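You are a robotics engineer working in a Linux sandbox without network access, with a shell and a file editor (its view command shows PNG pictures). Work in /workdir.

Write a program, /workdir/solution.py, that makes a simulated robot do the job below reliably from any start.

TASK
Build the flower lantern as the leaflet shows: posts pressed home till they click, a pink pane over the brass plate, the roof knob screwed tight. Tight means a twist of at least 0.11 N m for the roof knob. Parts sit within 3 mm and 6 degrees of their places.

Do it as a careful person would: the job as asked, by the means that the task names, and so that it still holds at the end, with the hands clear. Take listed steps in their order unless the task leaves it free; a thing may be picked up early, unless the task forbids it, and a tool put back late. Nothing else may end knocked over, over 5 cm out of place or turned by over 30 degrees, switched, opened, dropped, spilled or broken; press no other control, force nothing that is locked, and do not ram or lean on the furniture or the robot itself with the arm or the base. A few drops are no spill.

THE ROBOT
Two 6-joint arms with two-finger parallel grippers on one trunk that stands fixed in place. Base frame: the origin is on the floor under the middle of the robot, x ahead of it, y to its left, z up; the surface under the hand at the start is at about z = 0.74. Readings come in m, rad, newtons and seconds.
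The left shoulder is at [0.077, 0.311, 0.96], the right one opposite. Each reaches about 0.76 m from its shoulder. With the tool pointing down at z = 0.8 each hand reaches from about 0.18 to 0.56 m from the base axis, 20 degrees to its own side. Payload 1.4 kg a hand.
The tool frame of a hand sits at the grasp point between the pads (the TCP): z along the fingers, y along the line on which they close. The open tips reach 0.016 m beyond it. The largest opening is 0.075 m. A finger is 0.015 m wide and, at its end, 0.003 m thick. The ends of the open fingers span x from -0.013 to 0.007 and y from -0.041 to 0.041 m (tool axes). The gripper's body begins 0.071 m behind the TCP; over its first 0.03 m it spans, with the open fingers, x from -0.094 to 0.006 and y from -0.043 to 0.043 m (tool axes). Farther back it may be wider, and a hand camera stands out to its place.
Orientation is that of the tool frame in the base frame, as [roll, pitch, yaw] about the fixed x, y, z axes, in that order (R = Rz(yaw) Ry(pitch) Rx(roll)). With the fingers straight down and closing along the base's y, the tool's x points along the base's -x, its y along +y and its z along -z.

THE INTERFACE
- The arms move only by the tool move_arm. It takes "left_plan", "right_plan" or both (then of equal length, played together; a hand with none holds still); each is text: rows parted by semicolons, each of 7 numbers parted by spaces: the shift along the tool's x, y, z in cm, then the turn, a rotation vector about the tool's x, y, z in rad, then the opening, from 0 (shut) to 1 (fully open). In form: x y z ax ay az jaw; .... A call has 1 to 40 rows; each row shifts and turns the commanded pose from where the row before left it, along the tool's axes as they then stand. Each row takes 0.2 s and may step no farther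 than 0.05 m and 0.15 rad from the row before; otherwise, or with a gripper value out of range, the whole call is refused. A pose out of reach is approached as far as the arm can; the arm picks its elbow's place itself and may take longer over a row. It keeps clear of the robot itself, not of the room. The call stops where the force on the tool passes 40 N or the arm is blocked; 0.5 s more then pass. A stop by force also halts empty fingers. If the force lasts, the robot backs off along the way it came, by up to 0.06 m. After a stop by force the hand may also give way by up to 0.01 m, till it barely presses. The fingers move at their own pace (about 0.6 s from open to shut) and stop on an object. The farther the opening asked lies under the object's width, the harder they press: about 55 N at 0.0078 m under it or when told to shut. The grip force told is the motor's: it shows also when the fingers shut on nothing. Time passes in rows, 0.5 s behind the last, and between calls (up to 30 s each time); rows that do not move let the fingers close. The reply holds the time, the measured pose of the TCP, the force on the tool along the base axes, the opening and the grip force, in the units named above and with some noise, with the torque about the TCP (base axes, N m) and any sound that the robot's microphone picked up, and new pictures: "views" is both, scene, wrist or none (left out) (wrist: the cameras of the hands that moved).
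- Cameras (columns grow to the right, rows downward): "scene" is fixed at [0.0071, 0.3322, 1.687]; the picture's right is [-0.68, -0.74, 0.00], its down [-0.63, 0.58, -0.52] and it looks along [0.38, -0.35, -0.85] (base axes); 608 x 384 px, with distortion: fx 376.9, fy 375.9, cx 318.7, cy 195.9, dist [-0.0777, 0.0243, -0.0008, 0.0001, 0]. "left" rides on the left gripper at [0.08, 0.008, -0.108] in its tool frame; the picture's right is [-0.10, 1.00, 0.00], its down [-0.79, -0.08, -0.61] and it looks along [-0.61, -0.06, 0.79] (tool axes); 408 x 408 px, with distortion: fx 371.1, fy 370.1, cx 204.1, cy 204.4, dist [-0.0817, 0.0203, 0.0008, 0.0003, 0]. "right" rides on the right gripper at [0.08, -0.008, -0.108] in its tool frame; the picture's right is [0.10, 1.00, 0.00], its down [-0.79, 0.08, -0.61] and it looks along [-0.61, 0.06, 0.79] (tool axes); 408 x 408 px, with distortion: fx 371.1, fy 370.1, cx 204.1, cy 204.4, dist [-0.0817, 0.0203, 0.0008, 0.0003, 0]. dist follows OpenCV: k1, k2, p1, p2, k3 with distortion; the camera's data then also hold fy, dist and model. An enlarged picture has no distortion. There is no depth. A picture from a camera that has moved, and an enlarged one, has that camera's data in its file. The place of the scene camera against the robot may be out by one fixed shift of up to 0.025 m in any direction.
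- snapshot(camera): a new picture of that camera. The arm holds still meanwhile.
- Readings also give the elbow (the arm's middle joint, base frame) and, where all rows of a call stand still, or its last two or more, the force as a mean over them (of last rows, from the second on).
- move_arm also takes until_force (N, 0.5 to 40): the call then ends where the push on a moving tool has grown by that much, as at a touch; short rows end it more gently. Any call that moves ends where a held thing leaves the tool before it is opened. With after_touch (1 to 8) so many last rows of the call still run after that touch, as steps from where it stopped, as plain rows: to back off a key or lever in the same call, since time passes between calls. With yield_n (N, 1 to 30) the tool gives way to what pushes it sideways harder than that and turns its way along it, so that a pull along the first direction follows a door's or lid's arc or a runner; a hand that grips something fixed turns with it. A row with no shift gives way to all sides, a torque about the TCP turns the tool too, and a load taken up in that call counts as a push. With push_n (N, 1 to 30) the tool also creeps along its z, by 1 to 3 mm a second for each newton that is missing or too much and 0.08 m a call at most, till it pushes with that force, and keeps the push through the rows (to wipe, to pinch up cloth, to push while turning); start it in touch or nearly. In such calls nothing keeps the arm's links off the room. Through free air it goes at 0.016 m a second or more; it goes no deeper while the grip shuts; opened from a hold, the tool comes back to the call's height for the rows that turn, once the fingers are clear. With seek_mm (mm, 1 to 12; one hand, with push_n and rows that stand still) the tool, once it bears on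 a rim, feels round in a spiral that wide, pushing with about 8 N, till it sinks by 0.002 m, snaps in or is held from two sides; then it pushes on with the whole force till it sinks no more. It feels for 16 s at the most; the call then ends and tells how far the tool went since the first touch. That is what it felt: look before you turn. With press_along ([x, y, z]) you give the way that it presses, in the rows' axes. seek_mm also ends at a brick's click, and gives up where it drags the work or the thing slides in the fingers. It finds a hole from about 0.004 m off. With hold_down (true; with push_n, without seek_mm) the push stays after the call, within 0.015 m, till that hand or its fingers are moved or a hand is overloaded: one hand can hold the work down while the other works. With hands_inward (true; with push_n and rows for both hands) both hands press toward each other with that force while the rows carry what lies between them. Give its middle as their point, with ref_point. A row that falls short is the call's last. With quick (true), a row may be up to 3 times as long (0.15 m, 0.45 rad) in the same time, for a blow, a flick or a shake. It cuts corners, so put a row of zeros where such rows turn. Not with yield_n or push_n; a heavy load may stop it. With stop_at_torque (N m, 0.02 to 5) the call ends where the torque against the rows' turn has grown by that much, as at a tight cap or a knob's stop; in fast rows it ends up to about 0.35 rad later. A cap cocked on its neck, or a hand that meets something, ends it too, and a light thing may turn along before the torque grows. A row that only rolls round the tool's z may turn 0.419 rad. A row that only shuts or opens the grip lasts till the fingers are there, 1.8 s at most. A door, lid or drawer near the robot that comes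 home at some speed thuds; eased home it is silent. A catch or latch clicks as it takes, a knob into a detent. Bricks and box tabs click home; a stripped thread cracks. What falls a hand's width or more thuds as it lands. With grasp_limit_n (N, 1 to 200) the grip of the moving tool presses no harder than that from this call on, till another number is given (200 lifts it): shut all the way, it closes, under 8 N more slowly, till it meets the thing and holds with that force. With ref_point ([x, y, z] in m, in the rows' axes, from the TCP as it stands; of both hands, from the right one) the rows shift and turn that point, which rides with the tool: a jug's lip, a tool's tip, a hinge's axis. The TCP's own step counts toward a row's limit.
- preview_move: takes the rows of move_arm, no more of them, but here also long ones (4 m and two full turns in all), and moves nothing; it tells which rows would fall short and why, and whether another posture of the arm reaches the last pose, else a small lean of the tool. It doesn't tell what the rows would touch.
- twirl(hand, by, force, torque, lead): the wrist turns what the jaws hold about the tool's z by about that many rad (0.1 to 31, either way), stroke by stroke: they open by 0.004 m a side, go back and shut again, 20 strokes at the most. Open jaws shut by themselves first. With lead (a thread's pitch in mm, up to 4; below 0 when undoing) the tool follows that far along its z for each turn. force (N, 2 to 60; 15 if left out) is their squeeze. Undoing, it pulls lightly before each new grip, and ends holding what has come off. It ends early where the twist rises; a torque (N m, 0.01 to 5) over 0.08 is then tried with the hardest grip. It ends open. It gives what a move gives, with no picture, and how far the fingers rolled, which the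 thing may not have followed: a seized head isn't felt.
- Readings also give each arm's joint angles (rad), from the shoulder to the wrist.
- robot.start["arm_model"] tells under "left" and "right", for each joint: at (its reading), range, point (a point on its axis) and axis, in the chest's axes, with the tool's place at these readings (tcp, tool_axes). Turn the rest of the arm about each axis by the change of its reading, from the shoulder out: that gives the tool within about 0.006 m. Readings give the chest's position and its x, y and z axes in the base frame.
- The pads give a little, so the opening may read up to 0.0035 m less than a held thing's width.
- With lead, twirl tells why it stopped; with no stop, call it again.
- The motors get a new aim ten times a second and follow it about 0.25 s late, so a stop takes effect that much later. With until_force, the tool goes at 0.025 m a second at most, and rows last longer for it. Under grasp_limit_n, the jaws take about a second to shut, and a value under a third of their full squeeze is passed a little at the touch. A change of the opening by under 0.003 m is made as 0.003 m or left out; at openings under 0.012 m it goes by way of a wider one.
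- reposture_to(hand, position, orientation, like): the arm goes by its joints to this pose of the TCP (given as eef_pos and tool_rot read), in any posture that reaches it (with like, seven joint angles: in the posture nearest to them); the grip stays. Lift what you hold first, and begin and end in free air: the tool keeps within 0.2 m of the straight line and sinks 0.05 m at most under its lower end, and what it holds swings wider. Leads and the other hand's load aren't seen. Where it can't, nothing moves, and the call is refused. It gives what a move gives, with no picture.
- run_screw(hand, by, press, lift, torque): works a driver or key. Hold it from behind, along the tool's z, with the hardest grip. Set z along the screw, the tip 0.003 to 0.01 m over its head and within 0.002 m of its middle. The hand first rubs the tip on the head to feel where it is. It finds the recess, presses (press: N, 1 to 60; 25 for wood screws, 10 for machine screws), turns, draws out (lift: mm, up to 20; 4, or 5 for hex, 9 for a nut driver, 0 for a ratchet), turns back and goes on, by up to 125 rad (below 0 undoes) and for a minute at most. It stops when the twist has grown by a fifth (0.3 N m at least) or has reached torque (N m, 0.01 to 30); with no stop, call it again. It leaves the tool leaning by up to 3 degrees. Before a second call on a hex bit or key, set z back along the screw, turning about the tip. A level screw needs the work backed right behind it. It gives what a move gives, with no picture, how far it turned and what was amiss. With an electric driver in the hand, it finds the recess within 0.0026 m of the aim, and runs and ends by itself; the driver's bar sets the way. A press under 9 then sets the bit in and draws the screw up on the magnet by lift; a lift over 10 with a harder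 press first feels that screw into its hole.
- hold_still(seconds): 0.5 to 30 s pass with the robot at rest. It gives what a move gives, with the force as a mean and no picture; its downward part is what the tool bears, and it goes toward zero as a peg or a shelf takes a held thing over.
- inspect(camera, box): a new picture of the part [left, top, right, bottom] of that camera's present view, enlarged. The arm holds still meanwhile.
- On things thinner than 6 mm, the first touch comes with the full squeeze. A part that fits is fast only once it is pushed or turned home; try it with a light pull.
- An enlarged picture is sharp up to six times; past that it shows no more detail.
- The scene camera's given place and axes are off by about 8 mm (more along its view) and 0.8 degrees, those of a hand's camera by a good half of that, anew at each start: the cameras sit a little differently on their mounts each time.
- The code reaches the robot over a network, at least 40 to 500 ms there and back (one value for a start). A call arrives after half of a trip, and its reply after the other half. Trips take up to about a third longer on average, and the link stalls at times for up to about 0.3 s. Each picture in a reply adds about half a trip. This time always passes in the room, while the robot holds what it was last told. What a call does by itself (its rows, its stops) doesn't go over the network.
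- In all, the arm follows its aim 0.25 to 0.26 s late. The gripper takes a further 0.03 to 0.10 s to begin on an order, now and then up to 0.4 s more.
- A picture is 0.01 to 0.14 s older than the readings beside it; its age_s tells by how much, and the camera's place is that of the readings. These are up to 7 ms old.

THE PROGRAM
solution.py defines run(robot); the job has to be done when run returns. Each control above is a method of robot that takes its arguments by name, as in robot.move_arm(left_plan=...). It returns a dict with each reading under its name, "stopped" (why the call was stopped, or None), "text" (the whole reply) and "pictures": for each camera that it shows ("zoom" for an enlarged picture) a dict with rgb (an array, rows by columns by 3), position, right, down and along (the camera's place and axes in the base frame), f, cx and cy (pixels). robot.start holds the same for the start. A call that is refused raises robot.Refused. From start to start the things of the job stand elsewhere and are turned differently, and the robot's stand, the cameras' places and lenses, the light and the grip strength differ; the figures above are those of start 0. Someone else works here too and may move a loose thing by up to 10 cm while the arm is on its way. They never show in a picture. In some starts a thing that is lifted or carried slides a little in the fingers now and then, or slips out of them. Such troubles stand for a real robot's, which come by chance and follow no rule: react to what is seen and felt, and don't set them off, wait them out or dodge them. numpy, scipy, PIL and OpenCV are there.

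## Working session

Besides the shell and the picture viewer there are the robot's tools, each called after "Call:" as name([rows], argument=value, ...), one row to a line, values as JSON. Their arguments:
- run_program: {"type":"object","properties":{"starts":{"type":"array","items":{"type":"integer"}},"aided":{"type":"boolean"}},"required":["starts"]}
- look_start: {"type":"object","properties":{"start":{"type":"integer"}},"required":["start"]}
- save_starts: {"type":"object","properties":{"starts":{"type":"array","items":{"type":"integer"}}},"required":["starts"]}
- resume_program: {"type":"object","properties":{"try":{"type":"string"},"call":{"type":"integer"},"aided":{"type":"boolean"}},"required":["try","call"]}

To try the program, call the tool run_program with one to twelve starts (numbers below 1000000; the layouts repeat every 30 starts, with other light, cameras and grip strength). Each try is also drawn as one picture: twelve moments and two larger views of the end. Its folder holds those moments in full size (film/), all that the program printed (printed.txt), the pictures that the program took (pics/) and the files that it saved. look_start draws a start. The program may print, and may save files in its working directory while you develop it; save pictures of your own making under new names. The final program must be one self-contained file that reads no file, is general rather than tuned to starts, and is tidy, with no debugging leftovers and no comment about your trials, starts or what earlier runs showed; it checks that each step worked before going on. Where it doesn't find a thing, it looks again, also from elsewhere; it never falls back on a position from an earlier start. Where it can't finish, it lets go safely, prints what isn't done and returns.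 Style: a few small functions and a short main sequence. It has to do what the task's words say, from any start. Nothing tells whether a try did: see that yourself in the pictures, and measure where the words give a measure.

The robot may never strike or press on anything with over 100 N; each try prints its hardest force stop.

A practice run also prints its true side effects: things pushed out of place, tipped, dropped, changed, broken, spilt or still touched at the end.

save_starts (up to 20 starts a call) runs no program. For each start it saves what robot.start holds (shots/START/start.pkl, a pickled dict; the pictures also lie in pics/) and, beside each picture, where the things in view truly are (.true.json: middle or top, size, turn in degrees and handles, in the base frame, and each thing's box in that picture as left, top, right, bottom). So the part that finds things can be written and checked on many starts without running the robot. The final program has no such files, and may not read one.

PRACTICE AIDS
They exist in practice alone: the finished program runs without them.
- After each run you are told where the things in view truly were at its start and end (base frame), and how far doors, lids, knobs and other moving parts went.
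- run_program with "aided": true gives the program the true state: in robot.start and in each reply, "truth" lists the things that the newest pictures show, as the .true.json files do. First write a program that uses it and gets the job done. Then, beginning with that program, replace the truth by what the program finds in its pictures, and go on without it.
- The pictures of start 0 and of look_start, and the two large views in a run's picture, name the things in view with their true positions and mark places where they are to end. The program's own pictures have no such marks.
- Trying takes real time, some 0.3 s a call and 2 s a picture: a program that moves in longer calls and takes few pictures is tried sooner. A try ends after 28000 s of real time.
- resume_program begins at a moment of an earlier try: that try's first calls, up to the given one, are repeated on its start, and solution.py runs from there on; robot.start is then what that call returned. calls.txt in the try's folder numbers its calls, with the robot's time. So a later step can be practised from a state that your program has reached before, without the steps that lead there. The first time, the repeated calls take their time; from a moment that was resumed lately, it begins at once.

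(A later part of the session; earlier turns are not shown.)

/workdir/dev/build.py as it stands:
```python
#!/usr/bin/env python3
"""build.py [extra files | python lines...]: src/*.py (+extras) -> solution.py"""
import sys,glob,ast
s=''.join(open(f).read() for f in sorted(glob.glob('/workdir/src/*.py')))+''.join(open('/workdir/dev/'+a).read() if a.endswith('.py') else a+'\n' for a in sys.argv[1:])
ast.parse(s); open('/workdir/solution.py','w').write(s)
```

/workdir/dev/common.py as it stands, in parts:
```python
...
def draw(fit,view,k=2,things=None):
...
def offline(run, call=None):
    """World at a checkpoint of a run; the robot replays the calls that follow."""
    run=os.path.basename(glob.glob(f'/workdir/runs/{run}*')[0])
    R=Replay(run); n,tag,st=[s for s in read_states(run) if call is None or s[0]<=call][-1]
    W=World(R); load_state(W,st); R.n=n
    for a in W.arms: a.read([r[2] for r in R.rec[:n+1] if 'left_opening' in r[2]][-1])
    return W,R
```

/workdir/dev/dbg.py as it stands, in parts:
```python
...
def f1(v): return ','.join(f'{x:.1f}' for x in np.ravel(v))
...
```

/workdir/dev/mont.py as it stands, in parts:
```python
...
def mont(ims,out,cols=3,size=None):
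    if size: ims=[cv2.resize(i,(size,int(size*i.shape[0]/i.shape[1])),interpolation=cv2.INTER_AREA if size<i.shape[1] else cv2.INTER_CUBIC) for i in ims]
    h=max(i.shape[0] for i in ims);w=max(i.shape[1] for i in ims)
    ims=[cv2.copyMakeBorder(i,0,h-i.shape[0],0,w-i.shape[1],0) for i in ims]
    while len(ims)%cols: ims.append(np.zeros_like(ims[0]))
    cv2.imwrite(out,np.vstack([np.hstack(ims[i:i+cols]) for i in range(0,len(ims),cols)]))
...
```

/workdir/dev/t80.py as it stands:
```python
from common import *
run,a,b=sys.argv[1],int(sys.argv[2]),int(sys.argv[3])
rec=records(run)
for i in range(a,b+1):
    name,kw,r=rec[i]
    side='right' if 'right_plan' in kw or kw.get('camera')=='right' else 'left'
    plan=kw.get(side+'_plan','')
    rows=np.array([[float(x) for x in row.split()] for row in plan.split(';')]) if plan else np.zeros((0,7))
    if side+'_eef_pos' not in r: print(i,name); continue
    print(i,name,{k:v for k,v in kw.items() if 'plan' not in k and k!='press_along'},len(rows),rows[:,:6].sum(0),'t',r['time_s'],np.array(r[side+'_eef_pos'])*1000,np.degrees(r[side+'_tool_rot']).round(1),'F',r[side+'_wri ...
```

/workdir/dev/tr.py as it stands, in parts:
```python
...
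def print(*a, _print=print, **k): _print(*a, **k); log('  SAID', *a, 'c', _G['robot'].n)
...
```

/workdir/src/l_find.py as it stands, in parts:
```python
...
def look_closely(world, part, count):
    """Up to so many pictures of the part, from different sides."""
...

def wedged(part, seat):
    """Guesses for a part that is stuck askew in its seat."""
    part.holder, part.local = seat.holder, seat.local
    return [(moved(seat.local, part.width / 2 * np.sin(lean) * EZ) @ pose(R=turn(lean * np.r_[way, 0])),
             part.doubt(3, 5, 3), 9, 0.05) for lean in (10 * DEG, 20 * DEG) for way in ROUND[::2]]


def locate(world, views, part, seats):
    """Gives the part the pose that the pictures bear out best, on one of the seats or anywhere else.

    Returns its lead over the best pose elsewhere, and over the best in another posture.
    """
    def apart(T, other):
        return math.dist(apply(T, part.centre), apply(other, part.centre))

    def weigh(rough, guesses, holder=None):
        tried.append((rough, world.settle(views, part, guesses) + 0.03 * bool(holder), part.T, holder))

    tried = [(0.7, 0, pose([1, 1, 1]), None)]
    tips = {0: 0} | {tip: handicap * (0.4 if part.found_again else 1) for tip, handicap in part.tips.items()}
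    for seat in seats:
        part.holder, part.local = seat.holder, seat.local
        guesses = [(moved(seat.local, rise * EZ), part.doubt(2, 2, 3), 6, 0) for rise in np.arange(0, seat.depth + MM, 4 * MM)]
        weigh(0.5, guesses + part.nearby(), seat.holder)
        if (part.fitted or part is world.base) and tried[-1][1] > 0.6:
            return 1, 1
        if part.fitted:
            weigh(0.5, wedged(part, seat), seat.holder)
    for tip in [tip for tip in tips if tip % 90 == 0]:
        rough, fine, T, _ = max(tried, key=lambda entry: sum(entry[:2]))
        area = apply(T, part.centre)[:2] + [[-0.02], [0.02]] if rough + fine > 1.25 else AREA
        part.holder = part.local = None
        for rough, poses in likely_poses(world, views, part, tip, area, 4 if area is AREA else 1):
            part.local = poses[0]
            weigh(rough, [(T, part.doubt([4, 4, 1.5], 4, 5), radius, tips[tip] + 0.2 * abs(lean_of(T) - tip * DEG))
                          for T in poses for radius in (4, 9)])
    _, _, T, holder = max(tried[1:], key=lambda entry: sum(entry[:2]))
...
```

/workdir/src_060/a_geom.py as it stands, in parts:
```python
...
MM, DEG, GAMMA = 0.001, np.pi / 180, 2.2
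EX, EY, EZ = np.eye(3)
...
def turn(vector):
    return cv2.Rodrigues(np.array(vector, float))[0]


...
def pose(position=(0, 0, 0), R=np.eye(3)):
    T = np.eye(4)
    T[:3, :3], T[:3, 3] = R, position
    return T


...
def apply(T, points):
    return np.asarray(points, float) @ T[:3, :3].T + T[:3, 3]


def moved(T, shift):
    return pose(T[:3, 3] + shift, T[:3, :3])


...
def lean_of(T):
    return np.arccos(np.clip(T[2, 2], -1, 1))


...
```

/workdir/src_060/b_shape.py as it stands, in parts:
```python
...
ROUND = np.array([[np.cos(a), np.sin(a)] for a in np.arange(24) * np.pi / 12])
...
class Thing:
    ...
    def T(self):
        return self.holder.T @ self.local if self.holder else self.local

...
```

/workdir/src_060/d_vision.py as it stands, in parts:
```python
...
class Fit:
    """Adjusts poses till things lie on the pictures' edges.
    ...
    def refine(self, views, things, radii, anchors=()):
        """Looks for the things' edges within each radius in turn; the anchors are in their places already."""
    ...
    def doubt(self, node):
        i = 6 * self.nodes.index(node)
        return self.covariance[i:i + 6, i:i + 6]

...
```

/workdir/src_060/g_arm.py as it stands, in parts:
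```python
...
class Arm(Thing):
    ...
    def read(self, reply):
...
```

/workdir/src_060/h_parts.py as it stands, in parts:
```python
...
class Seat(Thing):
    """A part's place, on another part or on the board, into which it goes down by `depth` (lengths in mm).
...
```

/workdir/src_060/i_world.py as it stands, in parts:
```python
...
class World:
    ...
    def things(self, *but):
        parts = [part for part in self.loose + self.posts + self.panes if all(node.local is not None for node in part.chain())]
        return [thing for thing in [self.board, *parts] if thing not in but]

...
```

```bash
cd /workdir/dev; head -20 ../src/a_geom.py; cat ed.py; python3 - <<'E'
import re
p='/workdir/src/l_find.py'; s=open(p).read()
a=s.index('def wedged'); b=s.index('def locate')
s=s[:a]+'''def wedged(part, seat):
    """Guesses for a part that is stuck askew in its seat: with its foot there, or with its middle where it seems to be."""
    poses = [moved(seat.local, part.width / 2 * np.sin(lean) * EZ) @ pose(R=turn(lean * np.r_[way, 0]))
             for lean in (11 * DEG, 22 * DEG) for way in ROUND[::2]]
    poses += [moved(T, (apply(part.local, part.centre) - apply(T, part.centre)) * [1, 1, 0]) for T in poses]
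    return [(T, part.doubt(3, 5, 3), 9, 0.05) for T in poses]


'''+s[b:]
old='''        if part.fitted:
            weigh(0.5, wedged(part, seat), seat.holder)
'''
new='''        if part.fitted and part in (world.cup, world.candle):
            weigh(0.6, wedged(part, seat), seat.holder)
            if tried[-1][1] > max(0.52, tried[-2][1]):
                return 1, 1
'''
assert old in s
s=s.replace(old,new); open(p,'w').write(s)
E
cat > t89.py <<'E'
from common import *
W,R=offline('062_start518',50); print(R.n)
t=time.time(); views=look_closely(W,W.cup,3); print(R.n,time.time()-t)
def show(tag,p,s): print(tag,p.name,s,f1(apply(p.T,p.centre)/MM),'lean',f1(lean_of(p.T)/DEG),'dir',f1(np.arctan2(p.T[1,2],p.T[0,2])/DEG),'%.0f s'%(time.time()-t),flush=True)
_s=W.settle
def st(*a):
    r=_s(*a); show('  settle',a[1],'%.2f'%r); return r
W.settle=st
for part in (W.cup,W.candle):
    believed = Seat(part.local, part.holder)
    seats = [seat for seat in (believed, part.origin, part.seat) if seat.local is not None and math.dist(seat.T[:2, 3], believed.T[:2, 3]) < 0.1]
    print([(s.holder and s.holder.name,s.depth) for s in seats], part.fitted)
    show('locate',part,locate(W,views,part,seats))
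ims=[draw(Fit({W.cup:W.cup.doubt(.01,.01,.01)},W.things()).refine([v],[W.cup,W.candle],(2.5,)),v,3)[0:700,250:950] for v in views]
mont(ims,'/workdir/v/a.png',3,600)
E
timeout 500 python3 t89.py
```

```text
"""Builds the flower lantern: cup and candle, posts, panes, frame, roof and knob, in the leaflet's order.

The hands' cameras fit the known shapes of the mat and the parts to the edges in their pictures. That tells where
each hand truly is, where the parts lie, and how a held part sits in the fingers. Each step is checked by sight,
touch or sound; after a trouble, the parts in doubt are looked for anew and the step is taken again.
The main sequence is STEPS, at the end of the file.
"""
import math
from contextlib import suppress
from functools import cache
from itertools import product, zip_longest

import cv2
import numpy as np
from scipy.linalg import block_diag
from scipy.ndimage import gaussian_filter1d
from scipy.spatial import ConvexHull
from scipy.spatial.transform import Rotation

MM, DEG, GAMMA = 0.001, np.pi / 180, 2.2
import os
def _p(f): return next(p for p in ('/workdir/'+f,'/workdir/src/'+f,'/workdir/dev/'+f) if os.path.exists(p))
def sub(f,a,b,n=1):
    f=_p(f); s=open(f).read(); assert a in s,(f,a); open(f,'w').write(s.replace(a,b))
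def span_sub(f,a,b,new):
    f=_p(f); s=open(f).read(); i=s.index(a); j=s.index(b,i) if b else len(s); open(f,'w').write(s[:i]+new+s[j:])
50
56 0.7721900939941406
[('base', 0.0), ('base', 0.006)] True
  settle cup 0.51 -125.6,-105.2,34.1 lean 0.3 dir 75.2 1 s
  settle cup 0.64 -125.7,-103.1,38.0 lean 12.8 dir -92.3 3 s
locate cup (1, 1) -125.7,-103.1,38.0 lean 12.8 dir -92.3 3 s
[('cup', 0.0), ('cup', 0.016)] True
  settle candle 0.19 -124.0,-104.4,54.2 lean 13.1 dir -93.3 4 s
  settle candle 0.53 -131.8,-106.2,59.5 lean 26.4 dir -172.2 5 s
locate candle (1, 1) -131.8,-106.2,59.5 lean 26.4 dir -172.2 5 s
```

```bash
cd /workdir/dev; sed -i 's/max(0.52, tried\[-2\]\[1\])/max(0.48, tried[-2][1])/' ../src/l_find.py; cat ../src/k_plan.py; cat x7.py x8.py
```

```text
# ---------------------------------------------------------------- planning

GAP = 16 * MM


def between(a, b, share):
    return pose(a[:3, 3] + share * (b[:3, 3] - a[:3, 3]), a[:3, :3] @ turn(share * turn_vector(inv(a) @ b)))


def span(a, b):
    """How far the hand's parts move, roughly, between two poses."""
    return math.dist(a[:3, 3], b[:3, 3]) + 0.12 * math.acos(max(-1, min(1, (np.vdot(a[:3, :3], b[:3, :3]) - 1) / 2)))


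def heading(T):
    return np.arctan2(-T[0, 1], T[1, 1])


def bearing(arm, T):
    toward = T[:2, 3] - arm.shoulder[:2]
    return np.arctan2(toward[1], toward[0])


def swing_of(arm, T):
    """How far the hand is turned from the way that its arm points."""
    return wrap(heading(T) - bearing(arm, T), 2 * np.pi)


def room(world, T, opening, but=(), load=None):
    """The room round the hand at pose T, and round the points of its load (given in the hand's frame).

    The hand's body keeps farther from the frame and the roof once they lie loose on the posts.
    """
    points, radii = HAND_BALLS[:, :3] + np.outer(HAND_BALLS[:, 4], EY * opening / 2), HAND_BALLS[:, 3]
    if load is not None:
        points, radii = np.r_[points, load], np.r_[radii, np.zeros(len(load))]
    points, top = apply(T, points), [part for part in (world.frame, world.roof) if part.fitted and part not in but]
    return min(clearance(points, radii, [world.room, *world.things(*but)]),
               clearance(points[radii > 0], radii[radii > 0] + 20 * MM, top))


def within_reach(world, arm, T, slack=0.3 * MM):
    """Whether the arm gets its hand to that pose with its forearm clear of things."""
    if np.linalg.norm(T[:3, 3] - arm.shoulder) > 0.8 or any(span(T, bar) < 0.03 - 6 * slack for bar in arm.barred):
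        return False
    angles, short = arm.posture(T)
    reading, joints, _ = arm.joints.forward(angles)
    forearm = apply(arm.calibration.robot_on_board, np.linspace(joints[2], joints[3], 8))
    return (short < slack and reading[0, 3] > 0.205
            and clearance(apply(reading, HAND_BALLS[:, :3]), HAND_BALLS[:, 3], [world.stand]) > -slack
            and clearance(forearm, np.full(8, 0.05), world.things(arm.held)) > 0)


def approach(world, arm, T, opening, part, part_pose):
    """The pose from which the hand goes in to T, or to which it draws back, with nothing between its fingers; or None."""
    taken = world.with_load(part)
    ghosts = [Thing(thing.shape, part_pose @ inv(part.T) @ thing.T) for thing in taken]
    points = HAND_BALLS[:, :3] + np.outer(HAND_BALLS[:, 4], EY * part.width / 4)
    for way in (-T[:3, 2], unit(EZ - T[:3, 2]), EZ):
        for length in np.arange(0, 0.111, 0.01):
            back = moved(T, length * way)
            if room(world, back, opening, taken) < min(1.2 * MM + 0.08 * length, 5 * MM):
                break
            if (length >= 0.03 and clearance(apply(back, points), HAND_BALLS[:, 3], ghosts) > 9 * MM
                    and room(world, back, 0, taken) > 3 * MM):
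                if within_reach(world, arm, back):
                    return back
                break
    return None


def stance(world, arm, part, seat, grasp, above=0):
    """Of the part's turns on or above the seat, the handiest in which the arm can hold it and lift it out; or None."""
    options = [T for T in part.turned(moved(seat.T, above * EZ)) if (T @ grasp)[2, 2] < -0.3 and abs((T @ grasp)[2, 1]) < 0.35]
    shifts = [(seat.top + 8 * MM) * EZ, 0 * EZ, *(seat.play * way for way in (EX, -EX, EY, -EY) if seat.play)]
    for T in sorted(options, key=lambda T: abs(swing_of(arm, T @ grasp) - seat.swing)):
        hand = T @ grasp
        if (abs(swing_of(arm, hand)) < 2.5
                and all(room(world, hand, part.width + gap, world.with_load(part)) > 1.2 * MM for gap in (GAP, 0))
                and all(within_reach(world, arm, moved(hand, shift)) for shift in shifts)
                and approach(world, arm, hand, part.width + GAP, part, T) is not None):
            return T
    return None


def vacant(world, place, half, but=()):
    """Whether a square of the mat is free of things."""
    ticks = np.linspace(-half, half, 2 + int(half / 0.005))
    points = np.array([[place[0] + x, place[1] + y, z * MM] for x in ticks for y in ticks for z in (2, 9)])
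    return clearance(points, np.zeros(len(points)), world.things(*but)) > 0


def free_places(world, part, near, apart):
    """Places on the mat with room for a hand round the part, the nearest to a point first."""
    half, found = np.abs(part.shape.middle[:, :2]).max(), []
    grid = [np.array([x, y]) for x in np.arange(-0.165, 0.07, 0.02) for y in np.arange(-0.34, 0.35, 0.01)]
    for place in sorted(grid, key=lambda place: np.linalg.norm(place - near[:2])):
        if (on_mat(place + half * SQUARE).all() and all(math.dist(place, other) > apart for other in found)
                and vacant(world, place, max(half + 0.01, 0.047), [part])):
            found.append(place)
    return found


def rests(world, part):
    """Seats on which the part can be put down between the arms, to be taken anew or to be righted step by step."""
    places = free_places(world, part, apply(world.arms[0].calibration.robot_on_board, [0.34, 0, 0]), 0.05)
    places = sorted(places, key=lambda place: math.dist(place, world.base.T[:2, 3]) < 0.18)[:16]
    poses = [upright(*place) for place in places if part not in world.panes]
    if part.tipping and lean_of(part.T) > 45 * DEG:
        poses += [upright(*place, 0, yaw * np.pi / 4) @ part.tipped(90) for place in places[:12] for yaw in range(8)]
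    if part.tipping and lean_of(part.T) > 135 * DEG:
        poses += [upright(*place) @ part.tipped(180) for place in places]
    return [Seat(T, play=8) for T in poses]


def free_arms(world, y):
    return sorted((arm for arm in world.arms if not arm.held), key=lambda arm: abs(arm.shoulder[1] - y))


def next_move(world, part, seat, rise, last_holds):
    """The arm, its hold, the seat and the part's pose there for the first of the fewest moves to the seat."""
    start, stops = Seat(part.T, depth=rise / MM), rests(world, part)
    middle = (part.T[1, 3] + seat.T[1, 3]) / 2
    arms = [part.holder] if part.holder in world.arms else free_arms(world, middle)
    grasps = last_holds + [grasp for grasp in part.holds + part.tipping if not any(grasp is g for g in last_holds)]

    @cache
    def held_at(place, arm, index):
        return stance(world, arm, part, place, grasps[index])

    @cache
    def move(source, target):
        for index in range(len(last_holds if target is seat else grasps)):
            for arm in arms:
                known, other = (target, source) if target is seat else (source, target)
                if held_at(known, arm, index) is not None and held_at(other, arm, index) is not None:
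                    shift = inv(start.T) @ held_at(source, arm, index)
                    return arm, shift @ grasps[index], target, held_at(target, arm, index) @ inv(shift)
        return None

    if part.holder in arms:
        for above, target in product((0, 4 * MM), [seat, *stops]):
            goal = stance(world, part.holder, part, target, inv(part.local), above)
            if goal is not None:
                return part.holder, inv(part.local), target, goal
    elif move(start, seat):
        return move(start, seat)
    first_moves, queue = {}, [] if part.holder in arms else [start]
    for source in queue:
        for stop in stops:
            if stop not in first_moves and move(source, stop):
                first_moves[stop] = first_moves.get(source) or move(source, stop)
                queue.append(stop)
                if move(stop, seat):
                    return first_moves[stop]
    raise NoWay(f"no arm can bring the {part.name} to its place", part)


def choose_site(world):
    """A place for the base that both arms reach, and at which the right hand can turn the knob from straight above."""
    x, shoulder = MAT_MIDDLE[0] - MAT_HALF[0] + 0.07, world.arms[1].shoulder
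    first = shoulder[1] + np.sqrt(max(0.35 ** 2 - (x - shoulder[0]) ** 2, 0.1 ** 2))
    places = [(x, y) for y in np.arange(first, min(first - MM, shoulder[1] + 0.14), -0.01)]
    movable = [world.base, world.cup, world.candle, world.knob]
    free = [place for half in (0.11, 0.095, 0.08) for place in places if vacant(world, place, half, movable)]
    return Seat(upright(*(free + places)[0]))


def exits(arm, end):
    """Poses above and beside one end of a route, by way of which the hand may get out into the open."""
    inward = unit((arm.shoulder - end[:3, 3]) * [1, 1, 0])
    sideways = [0 * EX, 0.05 * inward, 0.11 * inward, -0.08 * EX, -0.16 * EX, 0.07 * EY, -0.07 * EY]
    return [moved(end, up * EZ + shift) for up in (0, 0.03, 0.06, 0.1, 0.14, 0.18, 0.22) for shift in sideways]


def route(world, arm, goal):
    """Poses that take the hand and its load out into the open, round everything known, and in to the goal.

    Each comes twice, so that the arm pauses there and cuts no corner.
    """
    start, opening, but = arm.T, max(arm.jaw, arm.opening), world.with_load(arm)
    load = np.concatenate([apply(inv(start) @ thing.T, thing.shape.middle) for thing in but]) if but else None
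    least = {end: room(world, T, opening, but, load) for end, T in ((0, start), (-1, goal))}
    middle = (start[1, 3] + goal[1, 3]) / 2
    hubs = [hand_pose([arm.shoulder[0] + 0.28, middle, z], np.arctan2(middle - arm.shoulder[1], 0.28), 0.2) for z in (0.2, 0.26)]
    poses = [start, *exits(arm, start), *hubs, *exits(arm, goal), goal]
    count = len(poses) // 2 - 2

    def cost(path):
        """The path's length, and more if it stays low at an end near things, where the arm may trail into them."""
        low = [least[end] < 0.02 and poses[via][2, 3] <= poses[end][2, 3] for end, via in ((0, path[1]), (-1, path[-2]))]
        return sum(span(poses[a], poses[b]) for a, b in zip(path, path[1:])) + 0.25 * sum(low)

    @cache
    def free(a, b, margin, growth=0):
        """Whether a leg has that much room. One that leads out from an end must gain room at the rate given."""
        shares = sorted(np.linspace(0, 1, int(span(poses[a], poses[b]) / 0.015) + 2), key=lambda share: -abs(share - 0.5))
        way = [between(poses[a], poses[b], share) for share in shares]
        needed = (min(margin, least[a] - MM + growth * span(T, poses[a])) if growth else margin for T in way)
        return (all(room(world, T, opening, but, load) > need for T, need in zip(way, needed))
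                and all(span(T, start) < 0.03 or within_reach(world, arm, T, 5 * MM) for T in way))

    paths = sorted(([0, 1 + a, *hub, -2 - b, -1] for a in range(count) for b in range(count)
                    for hub in ([], [count + 1], [count + 2])), key=cost)
    for margin, growth in product(np.array([28, 14, 8, 4]) * MM, (0.2, 0.1, 0.03)):
        for path in paths:
            if (free(0, path[1], min(margin, growth / 14), growth) and free(-1, path[-2], min(margin, growth / 14), growth)
                    and all(free(a, b, margin) for a, b in zip(path[1:-2], path[2:-1]))):
                return [poses[b] for a, b in zip(path, path[1:]) if span(poses[a], poses[b]) > 0.1 * MM for _ in range(2)]
    raise NoWay(f"the {arm.side} arm found no free way")
RESUME = None
def _wrap(name, fn):
    def step(W):
        log('#####', name, 'c', _G['robot'].n, 'cpu', round(time.process_time()), 'real', round(time.time() - _T0))
        try: fn(W)
        except Trouble: raise
        except BaseException: log(traceback.format_exc()); raise
        checkpoint(W, name)
    return step
STEPS = {name: _wrap(name, fn) for name, fn in STEPS.items()}
_run, _T0 = run, time.time()
def run(robot):
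    global World
    robot = Recorder(robot)
    if RESUME:
        W = resumed(robot, *RESUME[:2]); World = lambda robot: W
        for name in list(STEPS)[:RESUME[2]]: del STEPS[name]
    _run(robot); log('END c', robot.n, 'cpu', round(time.process_time()), 'real', round(time.time() - _T0))
def resumed(robot, run, call):
    """the world of a traced run of the same start, put into the moment of a clean one"""
    now = robot.start
    with open(f'/workdir/runs/{run}/rec.pkl', 'rb') as f: recs = [pickle.load(f) for _ in range(call + 1)]
    st = recs[0][2]
    robot.f.seek(0); robot.f.truncate(); pickle.dump(recs[0], robot.f)
    st = {**st, 'pictures': {c: {**p, 'rgb': cv2.imdecode(p['rgb'], 1)} for c, p in st['pictures'].items()}}
    robot.start = st
    W = World(robot); load_state(W, [s for n, t, s in read_states(run) if n == call][-1])
    for a in W.arms: a.read(recs[call][2])
    arm = W.arms[1]; rel = inv(arm.T) @ W.base.T
    for a in W.arms: a.read(now)
    W.base.local = arm.T @ rel
    log('believed', sd(W.base.T))
    recover(W, {W.base})
    for name in list(STEPS)[3:]: del STEPS[name]
    return W
```

```bash
cd /workdir/dev; ./build.py dbg.py tr.py x7.py x8.py "RESUME=('061_start518',153,2)"; ls ../runs | tail -8
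```

```text
060_start518
060_start519
060_start520
060_start521
061_start511
061_start514
061_start518
062_start518
```

Call:
resume_program(try="060_start518", call=132, aided=true)

```text
start 518: the program ran to its end; ended at 334 s after 22 calls; force stops 0; side effects: none; picture: runs/063_start518/film.png
truly, at the start (base frame, m): candle cup middle [0.377, -0.038, 0.758], turned 8.0 degrees; battery candle middle [0.51, 0.174, 0.778], turned 6.0 degrees; flower pane middle [0.536, -0.202, 0.797], turned 0.0 degrees; flower pane middle [0.536, -0.262, 0.797], turned 0.0 degrees; flower pane middle [0.536, -0.382, 0.797], turned 0.0 degrees; flower pane middle [0.536, -0.322, 0.797], turned 0.0 degrees; top frame middle [0.341, 0.229, 0.753], turned 44.0 degrees; lantern roof middle [0.354, -0.347, 0.783], turned 147.0 degrees; lantern post middle [0.553, 0.28, 0.807], turned -90.0 degrees; lantern post middle [0.553, 0.22, 0.807], turned -90.0 degrees; lantern post middle [0.553, 0.16, 0.807], turned -90.0 degrees; lantern post middle [0.553, 0.1, 0.807], turned -90.0 degrees; roof knob middle [0.328, 0.03, 0.762], turned 11.0 degrees; lantern base middle [0.493, -0.05, 0.763], turned -90.0 degrees; work board middle [0.448, -0.05, 0.753], turned -90.0 degrees
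truly, at the end (base frame, m): candle cup middle [0.369, -0.156, 0.782], turned -8.0 degrees; battery candle middle [0.369, -0.156, 0.806], turned -39.0 degrees; flower pane middle [0.536, -0.202, 0.797], turned 0.0 degrees; flower pane middle [0.536, -0.262, 0.797], turned 0.0 degrees; flower pane middle [0.536, -0.382, 0.797], turned 0.0 degrees; flower pane middle [0.536, -0.322, 0.797], turned 0.0 degrees; top frame middle [0.341, 0.229, 0.753], turned 44.0 degrees; lantern roof middle [0.354, -0.347, 0.783], turned 147.0 degrees; lantern post middle [0.553, 0.28, 0.807], turned -90.0 degrees; lantern post middle [0.56, 0.22, 0.808], turned -90.0 degrees; lantern post middle [0.553, 0.16, 0.807], turned -91.0 degrees; lantern post middle [0.553, 0.1, 0.807], turned -90.0 degrees; roof knob middle [0.328, 0.03, 0.762], turned 11.0 degrees; lantern base middle [0.369, -0.155, 0.763], turned -90.0 degrees
The lantern is built.
```

```bash
cd /workdir/dev; cat ../runs/063_start518/printed.txt | cut -c1-220 | tail -50; cat ../runs/063_start518/calls.txt | tail -30 | cut -c1-200
```

```text
The lantern is built.
125 275.5 s move_arm
126 276.5 s move_arm
127 277.5 s move_arm
128 279.0 s move_arm
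129 279.1 s snapshot
130 280.2 s move_arm
131 281.2 s move_arm
132 285.0 s move_arm
133 286.0 s move_arm
134 287.8 s move_arm
135 290.4 s move_arm
136 290.4 s snapshot
137 293.9 s move_arm
138 294.0 s snapshot
139 299.5 s move_arm
140 299.6 s snapshot
141 305.6 s move_arm
142 305.7 s snapshot
143 309.2 s move_arm
144 309.3 s snapshot
145 314.8 s move_arm
146 314.9 s snapshot
147 318.8 s move_arm
148 318.9 s snapshot
149 322.4 s move_arm
150 322.5 s snapshot
151 328.0 s move_arm
152 328.1 s snapshot
153 330.6 s move_arm
154 334.0 s move_arm
```

View /workdir/runs/063_start518/film.png

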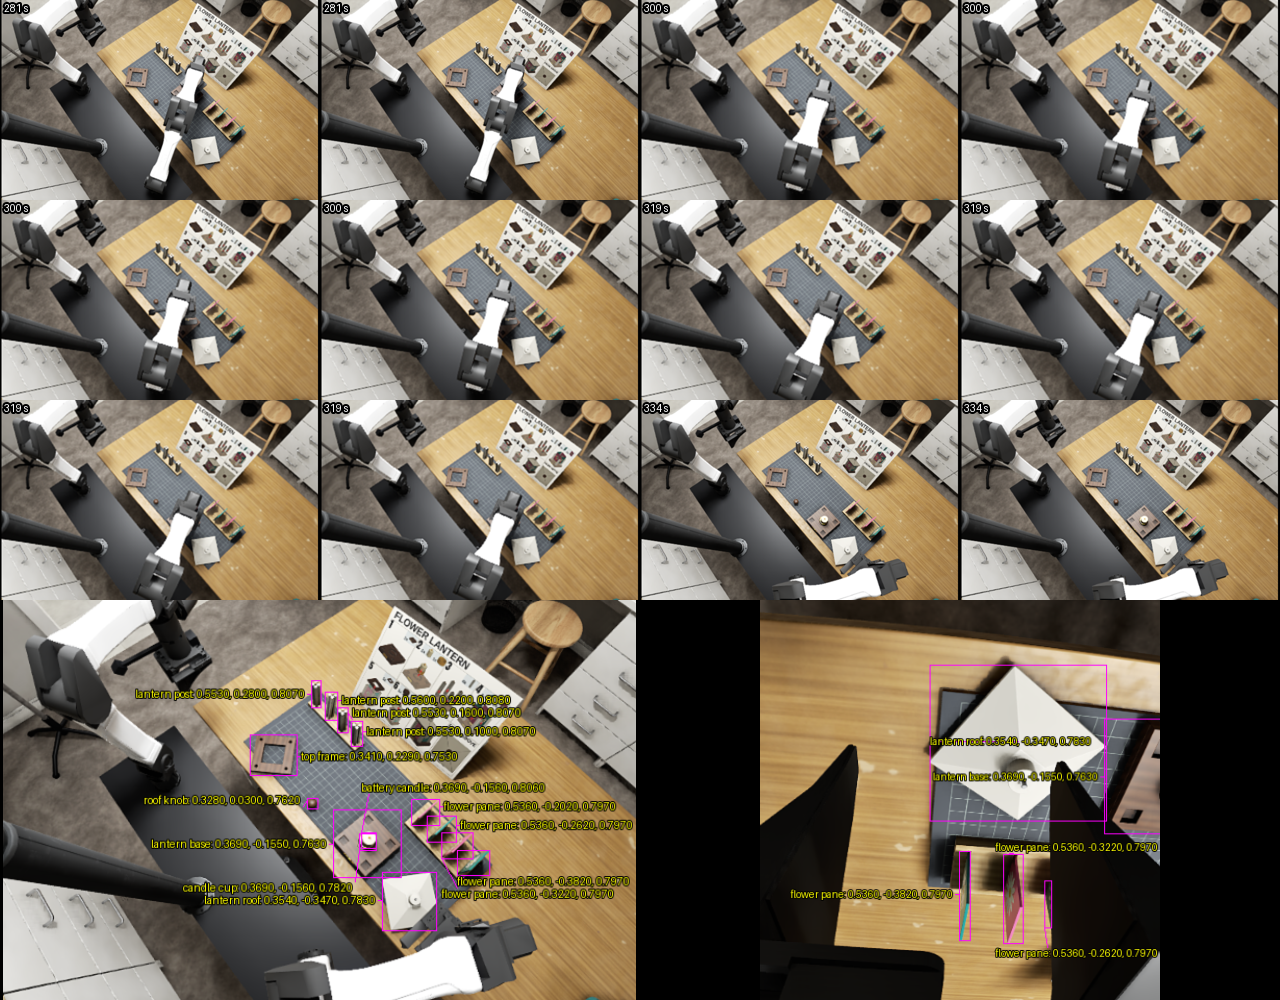

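```bash
cd /workdir/dev; ls ../runs/063_start518 ../runs/062_start518; cat sm; for f in ../runs/063_start518/*.txt; do echo $f; done; cat ../runs/063_start518/trace.txt 2>/dev/null | cut -c1-200 | head -60
```

```text
../runs/062_start518:
calls.txt
film
film.png
log.txt
n0003a.jpg
n0005a.jpg
n0007a.jpg
n0009a.jpg
n0011a.jpg
n0013a.jpg
n0016a.jpg
n0018a.jpg
n0020a.jpg
n0022a.jpg
n0024a.jpg
n0026a.jpg
n0028a.jpg
n0031a.jpg
n0033a.jpg
n0035a.jpg
n0037a.jpg
n0039a.jpg
n0041a.jpg
n0043a.jpg
n0045a.jpg
n0047a.jpg
n0049a.jpg
n0051a.jpg
n0053a.jpg
n0055a.jpg
n0057a.jpg
n0059a.jpg
n0061a.jpg
n0063a.jpg
n0065a.jpg
n0067a.jpg
n0069a.jpg
n0071a.jpg
n0073a.jpg
n0076a.jpg
n0078a.jpg
n0080a.jpg
n0082a.jpg
n0084a.jpg
n0086a.jpg
n0088a.jpg
n0091a.jpg
n0093a.jpg
n0095a.jpg
n0097a.jpg
n0099a.jpg
n0101a.jpg
n0103a.jpg
n0105a.jpg
n0107a.jpg
n0109a.jpg
n0111a.jpg
n0113a.jpg
n0115a.jpg
n0118a.jpg
n0120a.jpg
n0122a.jpg
n0124a.jpg
n0127a.jpg
n0129a.jpg
n0131a.jpg
n0133a.jpg
n0135a.jpg
n0137a.jpg
n0139a.jpg
n0141a.jpg
n0143a.jpg
n0145a.jpg
n0147a.jpg
n0149a.jpg
n0155a.jpg
n0159a.jpg
n0163a.jpg
n0163b.jpg
n0167a.jpg
n0172a.jpg
n0175a.jpg
n0177a.jpg
n0179a.jpg
n0181a.jpg
n0183a.jpg
n0185a.jpg
n0187a.jpg
n0189a.jpg
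n0191a.jpg
n0193a.jpg
n0195a.jpg
n0197a.jpg
n0200a.jpg
n0202a.jpg
n0204a.jpg
n0206a.jpg
n0208a.jpg
n0210a.jpg
n0212a.jpg
n0215a.jpg
n0217a.jpg
n0219a.jpg
n0221a.jpg
n0223a.jpg
n0225a.jpg
n0227a.jpg
n0229a.jpg
n0231a.jpg
n0233a.jpg
n0235a.jpg
n0237a.jpg
n0239a.jpg
n0242a.jpg
n0244a.jpg
n0246a.jpg
n0248a.jpg
n0251a.jpg
n0253a.jpg
n0255a.jpg
n0257a.jpg
n0259a.jpg
n0261a.jpg
n0263a.jpg
n0265a.jpg
n0267a.jpg
n0272a.jpg
n0276a.jpg
n0279a.jpg
n0279b.jpg
n0284a.jpg
n0288a.jpg
n0291a.jpg
n0293a.jpg
n0295a.jpg
n0297a.jpg
n0299a.jpg
n0301a.jpg
n0303a.jpg
n0307a.jpg
n0311a.jpg
n0314a.jpg
n0314b.jpg
n0318a.jpg
n0318b.jpg
n0322a.jpg
n0327a.jpg
n0328a.jpg
n0332a.jpg
n0336a.jpg
n0342a.jpg
pics
printed.txt
rec.pkl
solution.py
states.pkl

../runs/063_start518:
calls.txt
film
film.png
log.txt
n0003a.jpg
n0005a.jpg
n0007a.jpg
n0009a.jpg
n0011a.jpg
n0013a.jpg
n0015a.jpg
n0017a.jpg
n0019a.jpg
pics
printed.txt
rec.pkl
solution.py
states.pkl
#!/bin/bash
# sm RUN: short story of a run
/workdir/dev/lg $1 . 5000 220 | grep '####\|located\|FIND\|SAID\|END\|FINAL\|  c[0-9]\|chose\|Trouble\|NoWay\|Error' | sed 's/; the commanded pose.*//; s/ move_arm//; s/ on None//; s/approached as far as the arm can//' | awk '/chose/{printf "[%s%s%s]",substr($2,1,1),$3=="REST"?"*":"",$3=="REST"?$5:$4; next} /FINAL/{printf " %s;",substr($2,1,4); next} /heard: snap/{printf "(snap)"; next} /####/{printf "\n#%s c%s ",$2,$(NF-4); next} {printf "\n%s",substr($0,1,150)}'; echo
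../runs/063_start518/calls.txt
../runs/063_start518/log.txt
../runs/063_start518/printed.txt
```

```bash
cd /workdir/dev; cat t39.py; python3 t39.py 063_start518 0 22 base cup candle 2>&1 | cut -c1-250 | head -30; python3 t39.py 062_start518 0 12 base cup candle 2>&1 | cut -c1-250 | head -30
```

```text
"""t39.py RUN a b name: truth of a thing whenever it changes"""
from common import *
rec=records(sys.argv[1]); a,b=int(sys.argv[2]),int(sys.argv[3]); last=None
def tr(r):
    c=r.get('truth'); return [] if not c else c['things'] if isinstance(c,dict) else c
for n in range(a,min(b+1,len(rec))):
    s=' | '.join(f"{t['name'].split()[-1]} {f1(np.array(t['centre'])*1e3)} y{t['yaw']:.0f} t{t['tilt']}" for t in tr(rec[n][2]) if t['name'].split()[-1] in sys.argv[4:]).replace('.0','')
    if s and s!=last: print(f'c{n}',s,end=';  '); last=s
print()
c0 cup 377,-38,758 y8 t0 | candle 510,174,778 y6 t0 | base 493,-50,763 y-90 t0;  c1 cup 369,-156,782 y-8 t0 | candle 369,-156,806 y-39 t0 | base 369,-155,763 y-90 t0;  
c0 cup 377,-38,758 y8 t0 | candle 510,174,778 y6 t0 | base 493,-50,763 y-90 t0;  c1 cup 368,-153,786 y-15 t13 | candle 357,-157,815 y-82 t27 | base 367,-160,763 y-99 t0;  
```

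```bash
cd /workdir/dev; cat ../runs/063_start518/log.txt | cut -c1-200 | head -50; head -20 ../runs/062_start518/log.txt | cut -c1-200; sed -n 120,142p ../runs/060_start518/calls.txt
```

```text
believed -122.8,-104.6,12.3,-0.7,-0.6,-0.3
  FIND ['base'] c 0
  n0003 look_from r board 328/331  0.6,0.5,0.1,-0.0,0.1,-0.1
  n0005 look_from r board 356/373  -0.7,-0.3,-0.1,0.2,0.1,-0.1
  n0007 look_from r board 213/220  0.2,-0.5,0.2,0.1,0.2,0.1
  settled base 0.39 -1.5,-0.1,0.1,0.6,2.1,-0.3
  settled base 0.84 1.2,-4.0,-0.3,0.1,-0.3,-0.2
  located base lead 1.00 1.00 3 on None -123.9,-105.5,11.7 lean 0.3 yaw -0.2
##### setting the base near c 8 cpu 4 real 20
  FIND ['cup', 'candle'] c 8
  n0009 look_from r board 314/317  0.3,0.5,-0.1,-0.0,0.0,-0.1
  n0011 look_from r board 351/361  -0.6,-0.2,0.0,0.0,0.1,-0.2
  n0013 look_from r board 214/222  -0.1,-0.4,-0.0,0.0,0.1,0.1
  settled cup 0.92 -0.1,-0.3,0.1,-0.2,-0.2,0.0
  located cup lead 1.00 1.00 3 on base -123.6,-105.9,33.8 lean 0.4 yaw -14.9
  n0015 look_from r board 320/322  0.3,0.5,0.0,-0.1,0.1,-0.2
  n0017 look_from r board 336/353  -0.5,-0.1,0.1,0.0,0.0,-0.2
  n0019 look_from r board 209/216  -0.0,-0.0,0.1,-0.0,0.1,0.1
  settled candle 0.78 -0.3,-0.9,-0.1,-0.7,0.2,0.0
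  located candle lead 1.00 1.00 6 on cup -123.5,-106.4,49.8 lean 0.6 yaw -45.4
== cup c 20 t 328.0
  FINAL cup 0.5,-0.3,0.2,-0.2,-0.2,-0.0
== candle c 20 t 328.0
  FINAL candle 0.5,-0.5,-0.0,-0.7,0.2,0.0
== base c 20 t 328.0
  FINAL base 1.2,-2.3,-0.3,0.1,-0.3,-0.2
  SAID The lantern is built. c 20
END c 22 cpu 8 real 45
believed -122.2,-106.0,32.1,-1.0,-0.8,-0.2
  FIND ['base'] c 0
  n0003 look_from r board 325/328  0.2,0.7,0.1,-0.1,0.0,-0.2
  n0005 look_from r board 365/375  -0.9,-0.2,0.0,0.1,-0.0,-0.3
  n0007 look_from r board 192/198  0.5,-0.5,0.1,0.1,0.2,0.0
  settled base 0.28 -2.8,-2.3,0.5,1.6,0.7,0.7
  settled base 0.35 -3.2,-1.9,-0.4,-1.5,1.3,-1.2
  settled base 0.69 -1.7,-1.0,0.1,-0.1,-0.0,-0.3
  settled base 0.64 8.0,5.6,-0.1,-0.2,1.5,-3.5
  settled base 0.71 -2.7,-1.1,-2.5,-2.8,2.6,0.4
  settled base 0.63 9.7,0.6,-0.1,0.3,0.5,-1.5
  located base lead 0.18 1.19 3 on None -125.9,-109.7,11.7 lean 0.1 yaw -8.7
  n0009 look_from r board 320/324  0.3,0.5,-0.1,-0.1,0.0,-0.2
  n0011 look_from r board 350/368  -0.4,0.0,0.0,0.0,0.1,-0.1
  n0013 look_from r board 219/223  -0.1,-0.3,0.1,0.0,0.2,0.1
  settled base 0.25 -4.5,1.3,-0.0,0.9,0.7,0.7
  settled base 0.33 -1.0,-3.0,-0.2,0.7,0.1,-2.4
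  settled base 0.69 -1.7,-0.9,0.1,-0.1,-0.1,-0.3
  settled base 0.69 9.4,1.3,-0.1,0.4,-0.3,-2.8
  settled base 0.17 -6.9,-2.4,-0.9,1.9,-2.2,1.0
120 261.4 s snapshot
121 267.3 s move_arm
122 271.9 s move_arm
123 272.0 s snapshot
124 274.5 s move_arm
125 275.5 s move_arm
126 276.5 s move_arm
127 277.5 s move_arm
128 279.0 s move_arm
129 279.1 s snapshot
130 280.2 s move_arm
131 281.2 s move_arm
132 284.7 s move_arm
133 285.7 s move_arm
134 287.7 s move_arm
135 290.5 s move_arm
136 290.5 s snapshot
137 294.0 s move_arm
138 294.1 s snapshot
139 299.6 s move_arm
140 299.7 s snapshot
141 319.0 s move_arm
142 319.1 s snapshot
```

```bash
cd /workdir/dev; sed -n 126,142p ../runs/062_start518/calls.txt; echo; sed -n 126,142p ../runs/063_start518/calls.txt; grep -n "RESUME *=" ../runs/062_start518/solution.py ../runs/063_start518/solution.py; python3 t80.py 062_start518 0 3 | cut -c1-300;  python3 t80.py 063_start518 0 3 | cut -c1-300
```

```text
126 276.5 s move_arm
127 277.5 s move_arm
128 279.0 s move_arm
129 279.1 s snapshot
130 280.2 s move_arm
131 281.2 s move_arm
132 284.7 s move_arm
133 285.9 s move_arm
134 287.7 s move_arm
135 290.4 s move_arm
136 290.5 s snapshot
137 294.0 s move_arm
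138 294.1 s snapshot
139 299.6 s move_arm
140 299.7 s snapshot
141 316.5 s move_arm
142 316.6 s snapshot

126 276.5 s move_arm
127 277.5 s move_arm
128 279.0 s move_arm
129 279.1 s snapshot
130 280.2 s move_arm
131 281.2 s move_arm
132 285.0 s move_arm
133 286.0 s move_arm
134 287.8 s move_arm
135 290.4 s move_arm
136 290.4 s snapshot
137 293.9 s move_arm
138 294.0 s snapshot
139 299.5 s move_arm
140 299.6 s snapshot
141 305.6 s move_arm
142 305.7 s snapshot
../runs/062_start518/solution.py:2134:RESUME = None
../runs/062_start518/solution.py:2169:RESUME=('061_start518',153,2)
../runs/063_start518/solution.py:2137:RESUME = None
../runs/063_start518/solution.py:2172:RESUME=('061_start518',153,2)
0 start {} 0 [0. 0. 0. 0. 0. 0.] t 0.0 [343.  192.8 972.6] [179.9  -0.3 179.6] F [0.3, 0.1, 0.5] M [0.01, 0.03, 0.0] op 0.075 None None
1 move_arm {} 1 [0. 0. 0. 0. 0. 0.] t 285.9 [ 367.2 -158.   819.6] [-178.6    7.8 -178.6] F [-0.6, -0.1, -0.1] M [0.0, -0.03, 0.01] op 0.072 None None
2 move_arm {} 6 [ 0.25 -0.04 -5.99  0.    0.   -0.  ] t 287.7 [ 357.4 -158.4  878.3] [-178.7    7.8 -178.4] F [1.2, 0.4, -1.9] M [0.03, -0.03, 0.03] op 0.072 None None
3 move_arm {} 10 [ 1.23 -1.14 -4.49 -0.12 -0.17 -0.41] t 290.4 [ 339.6 -171.8  920.8] [ 179.7   17.2 -154.7] F [2.2, 2.0, -1.0] M [-0.02, -0.03, -0.02] op 0.0749 None None
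0 start {} 0 [0. 0. 0. 0. 0. 0.] t 0.0 [343.  192.8 972.6] [179.9  -0.3 179.6] F [0.3, 0.1, 0.5] M [0.01, 0.03, 0.0] op 0.075 None None
1 move_arm {} 1 [0. 0. 0. 0. 0. 0.] t 286.0 [ 366.4 -156.5  799.8] [-179.2    7.4 -178.8] F [-2.1, -0.1, 0.3] M [-0.03, 0.03, 0.03] op 0.0724 None None
2 move_arm {} 6 [ 0.25 -0.04 -5.99  0.   -0.   -0.  ] t 287.8 [ 358.4 -157.8  859.7] [-179.2    7.6 -178.6] F [0.5, -1.0, -2.6] M [0.02, -0.04, 0.05] op 0.0724 None None
3 move_arm {} 9 [ 1.41 -1.01 -4.41 -0.11 -0.17 -0.42] t 290.4 [ 339.4 -169.5  900.8] [ 179.6   17.1 -154.3] F [5.4, 3.4, -0.4] M [-0.05, 0.08, -0.05] op 0.075 None None
```

```bash
cd /workdir/dev; python3 t39.py 062_start518 0 400 post 2>&1 | cut -c1-1200; python3 t39.py 063_start518 0 400 post 2>&1 | cut -c1-1200; python3 t39.py 061_start518 0 260 post 2>&1 | cut -c1-2500; ls ../runs/060_start518/pics | head -100 | tr '\n' ' '; grep -n "def post_shape" -A12 ../src/c_kit.py;  grep -n "def board_shape" -A25 ../src/c_kit.py
```

```text
c0 post 553,280,807 y-90 t0 | post 553,220,807 y-90 t0 | post 553,160,807 y-90 t0 | post 553,100,807 y-90 t0;  c1 post 553,280,807 y-90 t0 | post 560,220,808 y-90 t8 | post 553,160,807 y-91 t0 | post 553,100,807 y-90 t0;  c154 post 553,280,807 y-90 t0 | post 560,220,808 y-90 t7 | post 553,160,807 y-91 t0 | post 553,100,807 y-90 t0;  c286 post 553,280,807 y-90 t0 | post 559,220,808 y-90 t7 | post 553,160,807 y-91 t0 | post 553,100,807 y-90 t0;  
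c0 post 553,280,807 y-90 t0 | post 553,220,807 y-90 t0 | post 553,160,807 y-90 t0 | post 553,100,807 y-90 t0;  c1 post 553,280,807 y-90 t0 | post 560,220,808 y-90 t8 | post 553,160,807 y-91 t0 | post 553,100,807 y-90 t0;  
c0 post 553,280,807 y-90 t0 | post 553,220,807 y-90 t0 | post 553,160,807 y-90 t0 | post 553,100,807 y-90 t0;  c201 post 553,280,807 y-90 t0 | post 553,220,807 y-90 t0 | post 553,160,807 y-90 t0 | post 551,101,828 y-90 t0;  c203 post 553,280,807 y-90 t0 | post 553,220,807 y-90 t0 | post 553,160,807 y-90 t0 | post 328,92,820 y-91 t0;  c205 post 553,280,807 y-90 t0 | post 553,220,807 y-90 t0 | post 553,160,807 y-90 t0 | post 329,92,813 y-90 t0;  c206 post 553,280,807 y-90 t0 | post 553,220,807 y-90 t0 | post 553,160,807 y-90 t0 | post 329,92,807 y-90 t0;  c208 post 553,280,807 y-90 t0 | post 553,220,807 y-90 t0 | post 553,160,807 y-90 t0 | post 330,92,807 y-90 t0;  c218 post 553,280,807 y-90 t0 | post 553,220,807 y-90 t0 | post 553,160,807 y-90 t0 | post 332,93,809 y-89 t0;  c220 post 553,280,807 y-90 t0 | post 553,220,807 y-90 t0 | post 553,160,807 y-90 t0 | post 331,92,828 y-89 t1;  c222 post 553,280,807 y-90 t0 | post 553,220,807 y-90 t0 | post 553,160,807 y-90 t0 | post 407,-197,844 y-180 t1;  c224 post 553,280,807 y-90 t0 | post 553,220,807 y-90 t0 | post 553,160,807 y-90 t0 | post 410,-197,837 y-180 t1;  c225 post 553,280,807 y-90 t0 | post 553,220,807 y-90 t0 | post 553,160,807 y-90 t0 | post 412,-197,835 y-180 t1;  c226 post 553,280,807 y-90 t0 | post 553,220,807 y-90 t0 | post 553,160,807 y-90 t0 | post 413,-197,834 y-179 t1;  c227 post 553,280,807 y-90 t0 | post 553,220,807 y-90 t0 | post 553,160,807 y-90 t0 | post 412,-197,833 y-179 t1;  c233 post 553,280,807 y-90 t0 | post 553,220,807 y-90 t0 | post 553,160,807 y-90 t0 | post 412,-197,826 y-179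 t1;  c234 post 553,280,807 y-90 t0 | post 553,220,807 y-90 t0 | post 553,160,807 y-90 t0 | post 412,-198,822 y-179 t1;  c239 post 553,280,807 y-90 t0 | post 553,220,807 y-90 t0 | post 553,160,807 y-90 t0 | post 413,-197,822 y-179 t0;  c246 post 553,280,807 y-90 t0 | post 553,220,807 y-90 t0 | post 553,160,807 y-90 t0 | post 413,-197,822 y-179 t1;  c248 post 553,280,807 y-90 t0 | post 553,220,807 y-90 t0 | post 553,160,807 y-90 t0 | post 413,-197,821 y-179 t0;  c250 post 553,280,807 y-90 t0 | post 553,220,807 y-90 t0 | post 553,160,807 y-90 t0 | post 413,-198,821 y-179 t0;  
000_left.json 000_left.png 000_right.json 000_right.png 000_scene.json 000_scene.png 005_left.json 005_left.png 009_right.json 009_right.png 013_left.json 013_left.png 015_left.json 015_left.png 018_left.json 018_left.png 020_left.json 020_left.png 022_left.json 022_left.png 025_left.json 025_left.png 027_left.json 027_left.png 031_right.json 031_right.png 034_right.json 034_right.png 036_right.json 036_right.png 038_right.json 038_right.png 041_right.json 041_right.png 043_right.json 043_right.png 045_right.json 045_right.png 048_right.json 048_right.png 050_right.json 050_right.png 053_right.json 053_right.png 057_left.json 057_left.png 059_left.json 059_left.png 062_left.json 062_left.png 066_right.json 066_right.png 072_right.json 072_right.png 075_right.json 075_right.png 084_right.json 084_right.png 085_zoom.json 085_zoom.png 092_right.json 092_right.png 093_zoom.json 093_zoom.png 097_right.json 097_right.png 103_right.json 103_right.png 107_left.json 107_left.png 117_left.json 117_left.png 120_left.json 120_left.png 131_left.json 131_left.png 132_zoom.json 132_zoom.png 135_left.json 135_left.png 139_left.json 139_left.png 143_right.json 143_right.png 149_right.json 149_right.png 157_right.json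 157_right.png 159_right.json 159_right.png 161_right.json 161_right.png 165_right.json 165_right.png 167_right.json 167_right.png 169_right.json 169_right.png 173_left.json 173_left.png 46:def post_shape():
47-    s = Shape()
48-    for quarter in range(4):
49-        R = turn(quarter * np.pi / 2 * EZ)
50-        top = np.array([[9.9, -9.9, 110], [9.9, -2.5, 110], [6, -2.5, 110], [6, 2.5, 110], [9.9, 2.5, 110],
51-                        [9.9, 9.9, 110]]) @ R.T
52-        for a, b in zip(top, top[1:]):
53-            s.line(a, b, EZ, unit(np.cross(b - a, EZ)), piece=4)
54-        for corner, face, low in ((top[1], EX, 10), (top[4], EX, 10), (top[5], EY, 2)):
55-            s.line([*corner[:2], low], corner, R @ EX, R @ face, piece=8)
56-        s.line(top[0] - 108 * EZ, top[5] - 108 * EZ, R @ EX, -EZ, piece=4)
57-    s.block(SQUARE, (9.9, 0), (9.9, 110))
58-    s.solid(ROUND[::2], [(4, 110), (4, 116.2), (2.3, 118)])
9:def board_shape():
10-    s = Shape()
11-    for i in range(15):
12-        for j in range(37):
13-            corner = np.r_[GRID_START / MM + [20 * i, 20 * j], 0.1]
14-            for way in [EX] * (i < 14) + [EY] * (j < 36):
15-                s.line(corner + 3 * way, corner + 17 * way, kind=RULING, piece=20)
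16-    s.solid(SQUARE * MAT_HALF / MM, [(1, -8), (1, 0)], MAT_MIDDLE / MM, piece=15)
17-    s.solid(SQUARE * [20, 112], [(1, 0), (1, 14)], (60, 240), piece=9)
18-    s.solid(SQUARE * [48, 108], [(1, 0), (1, 17.7)], (43.2, -240.2), piece=9)
19-    return s.done()
20-
21-
22-def base_shape():
23-    s = Shape()
24-    s.solid(SQUARE, [(65.8, 0), (65.8, 24)])
25-    for corner in SQUARE * PITCH / MM:
26-        s.hole(SQUARE, 10.75, 24, corner, piece=4)
27-    s.surface(ROUND, [(40, 24), (28.1, 24), (28.1, 30.2), (22.7, 30.2), (22.7, 24)], piece=9)
28-    s.block(ROUND, (28.1, 24), (28.1, 30))
29-    return s.done()
30-
31-
32-def cup_shape():
33-    s = Shape()
34-    s.solid(ROUND, [(20, 0), (22, 2), (22, 20)], piece=9)
```

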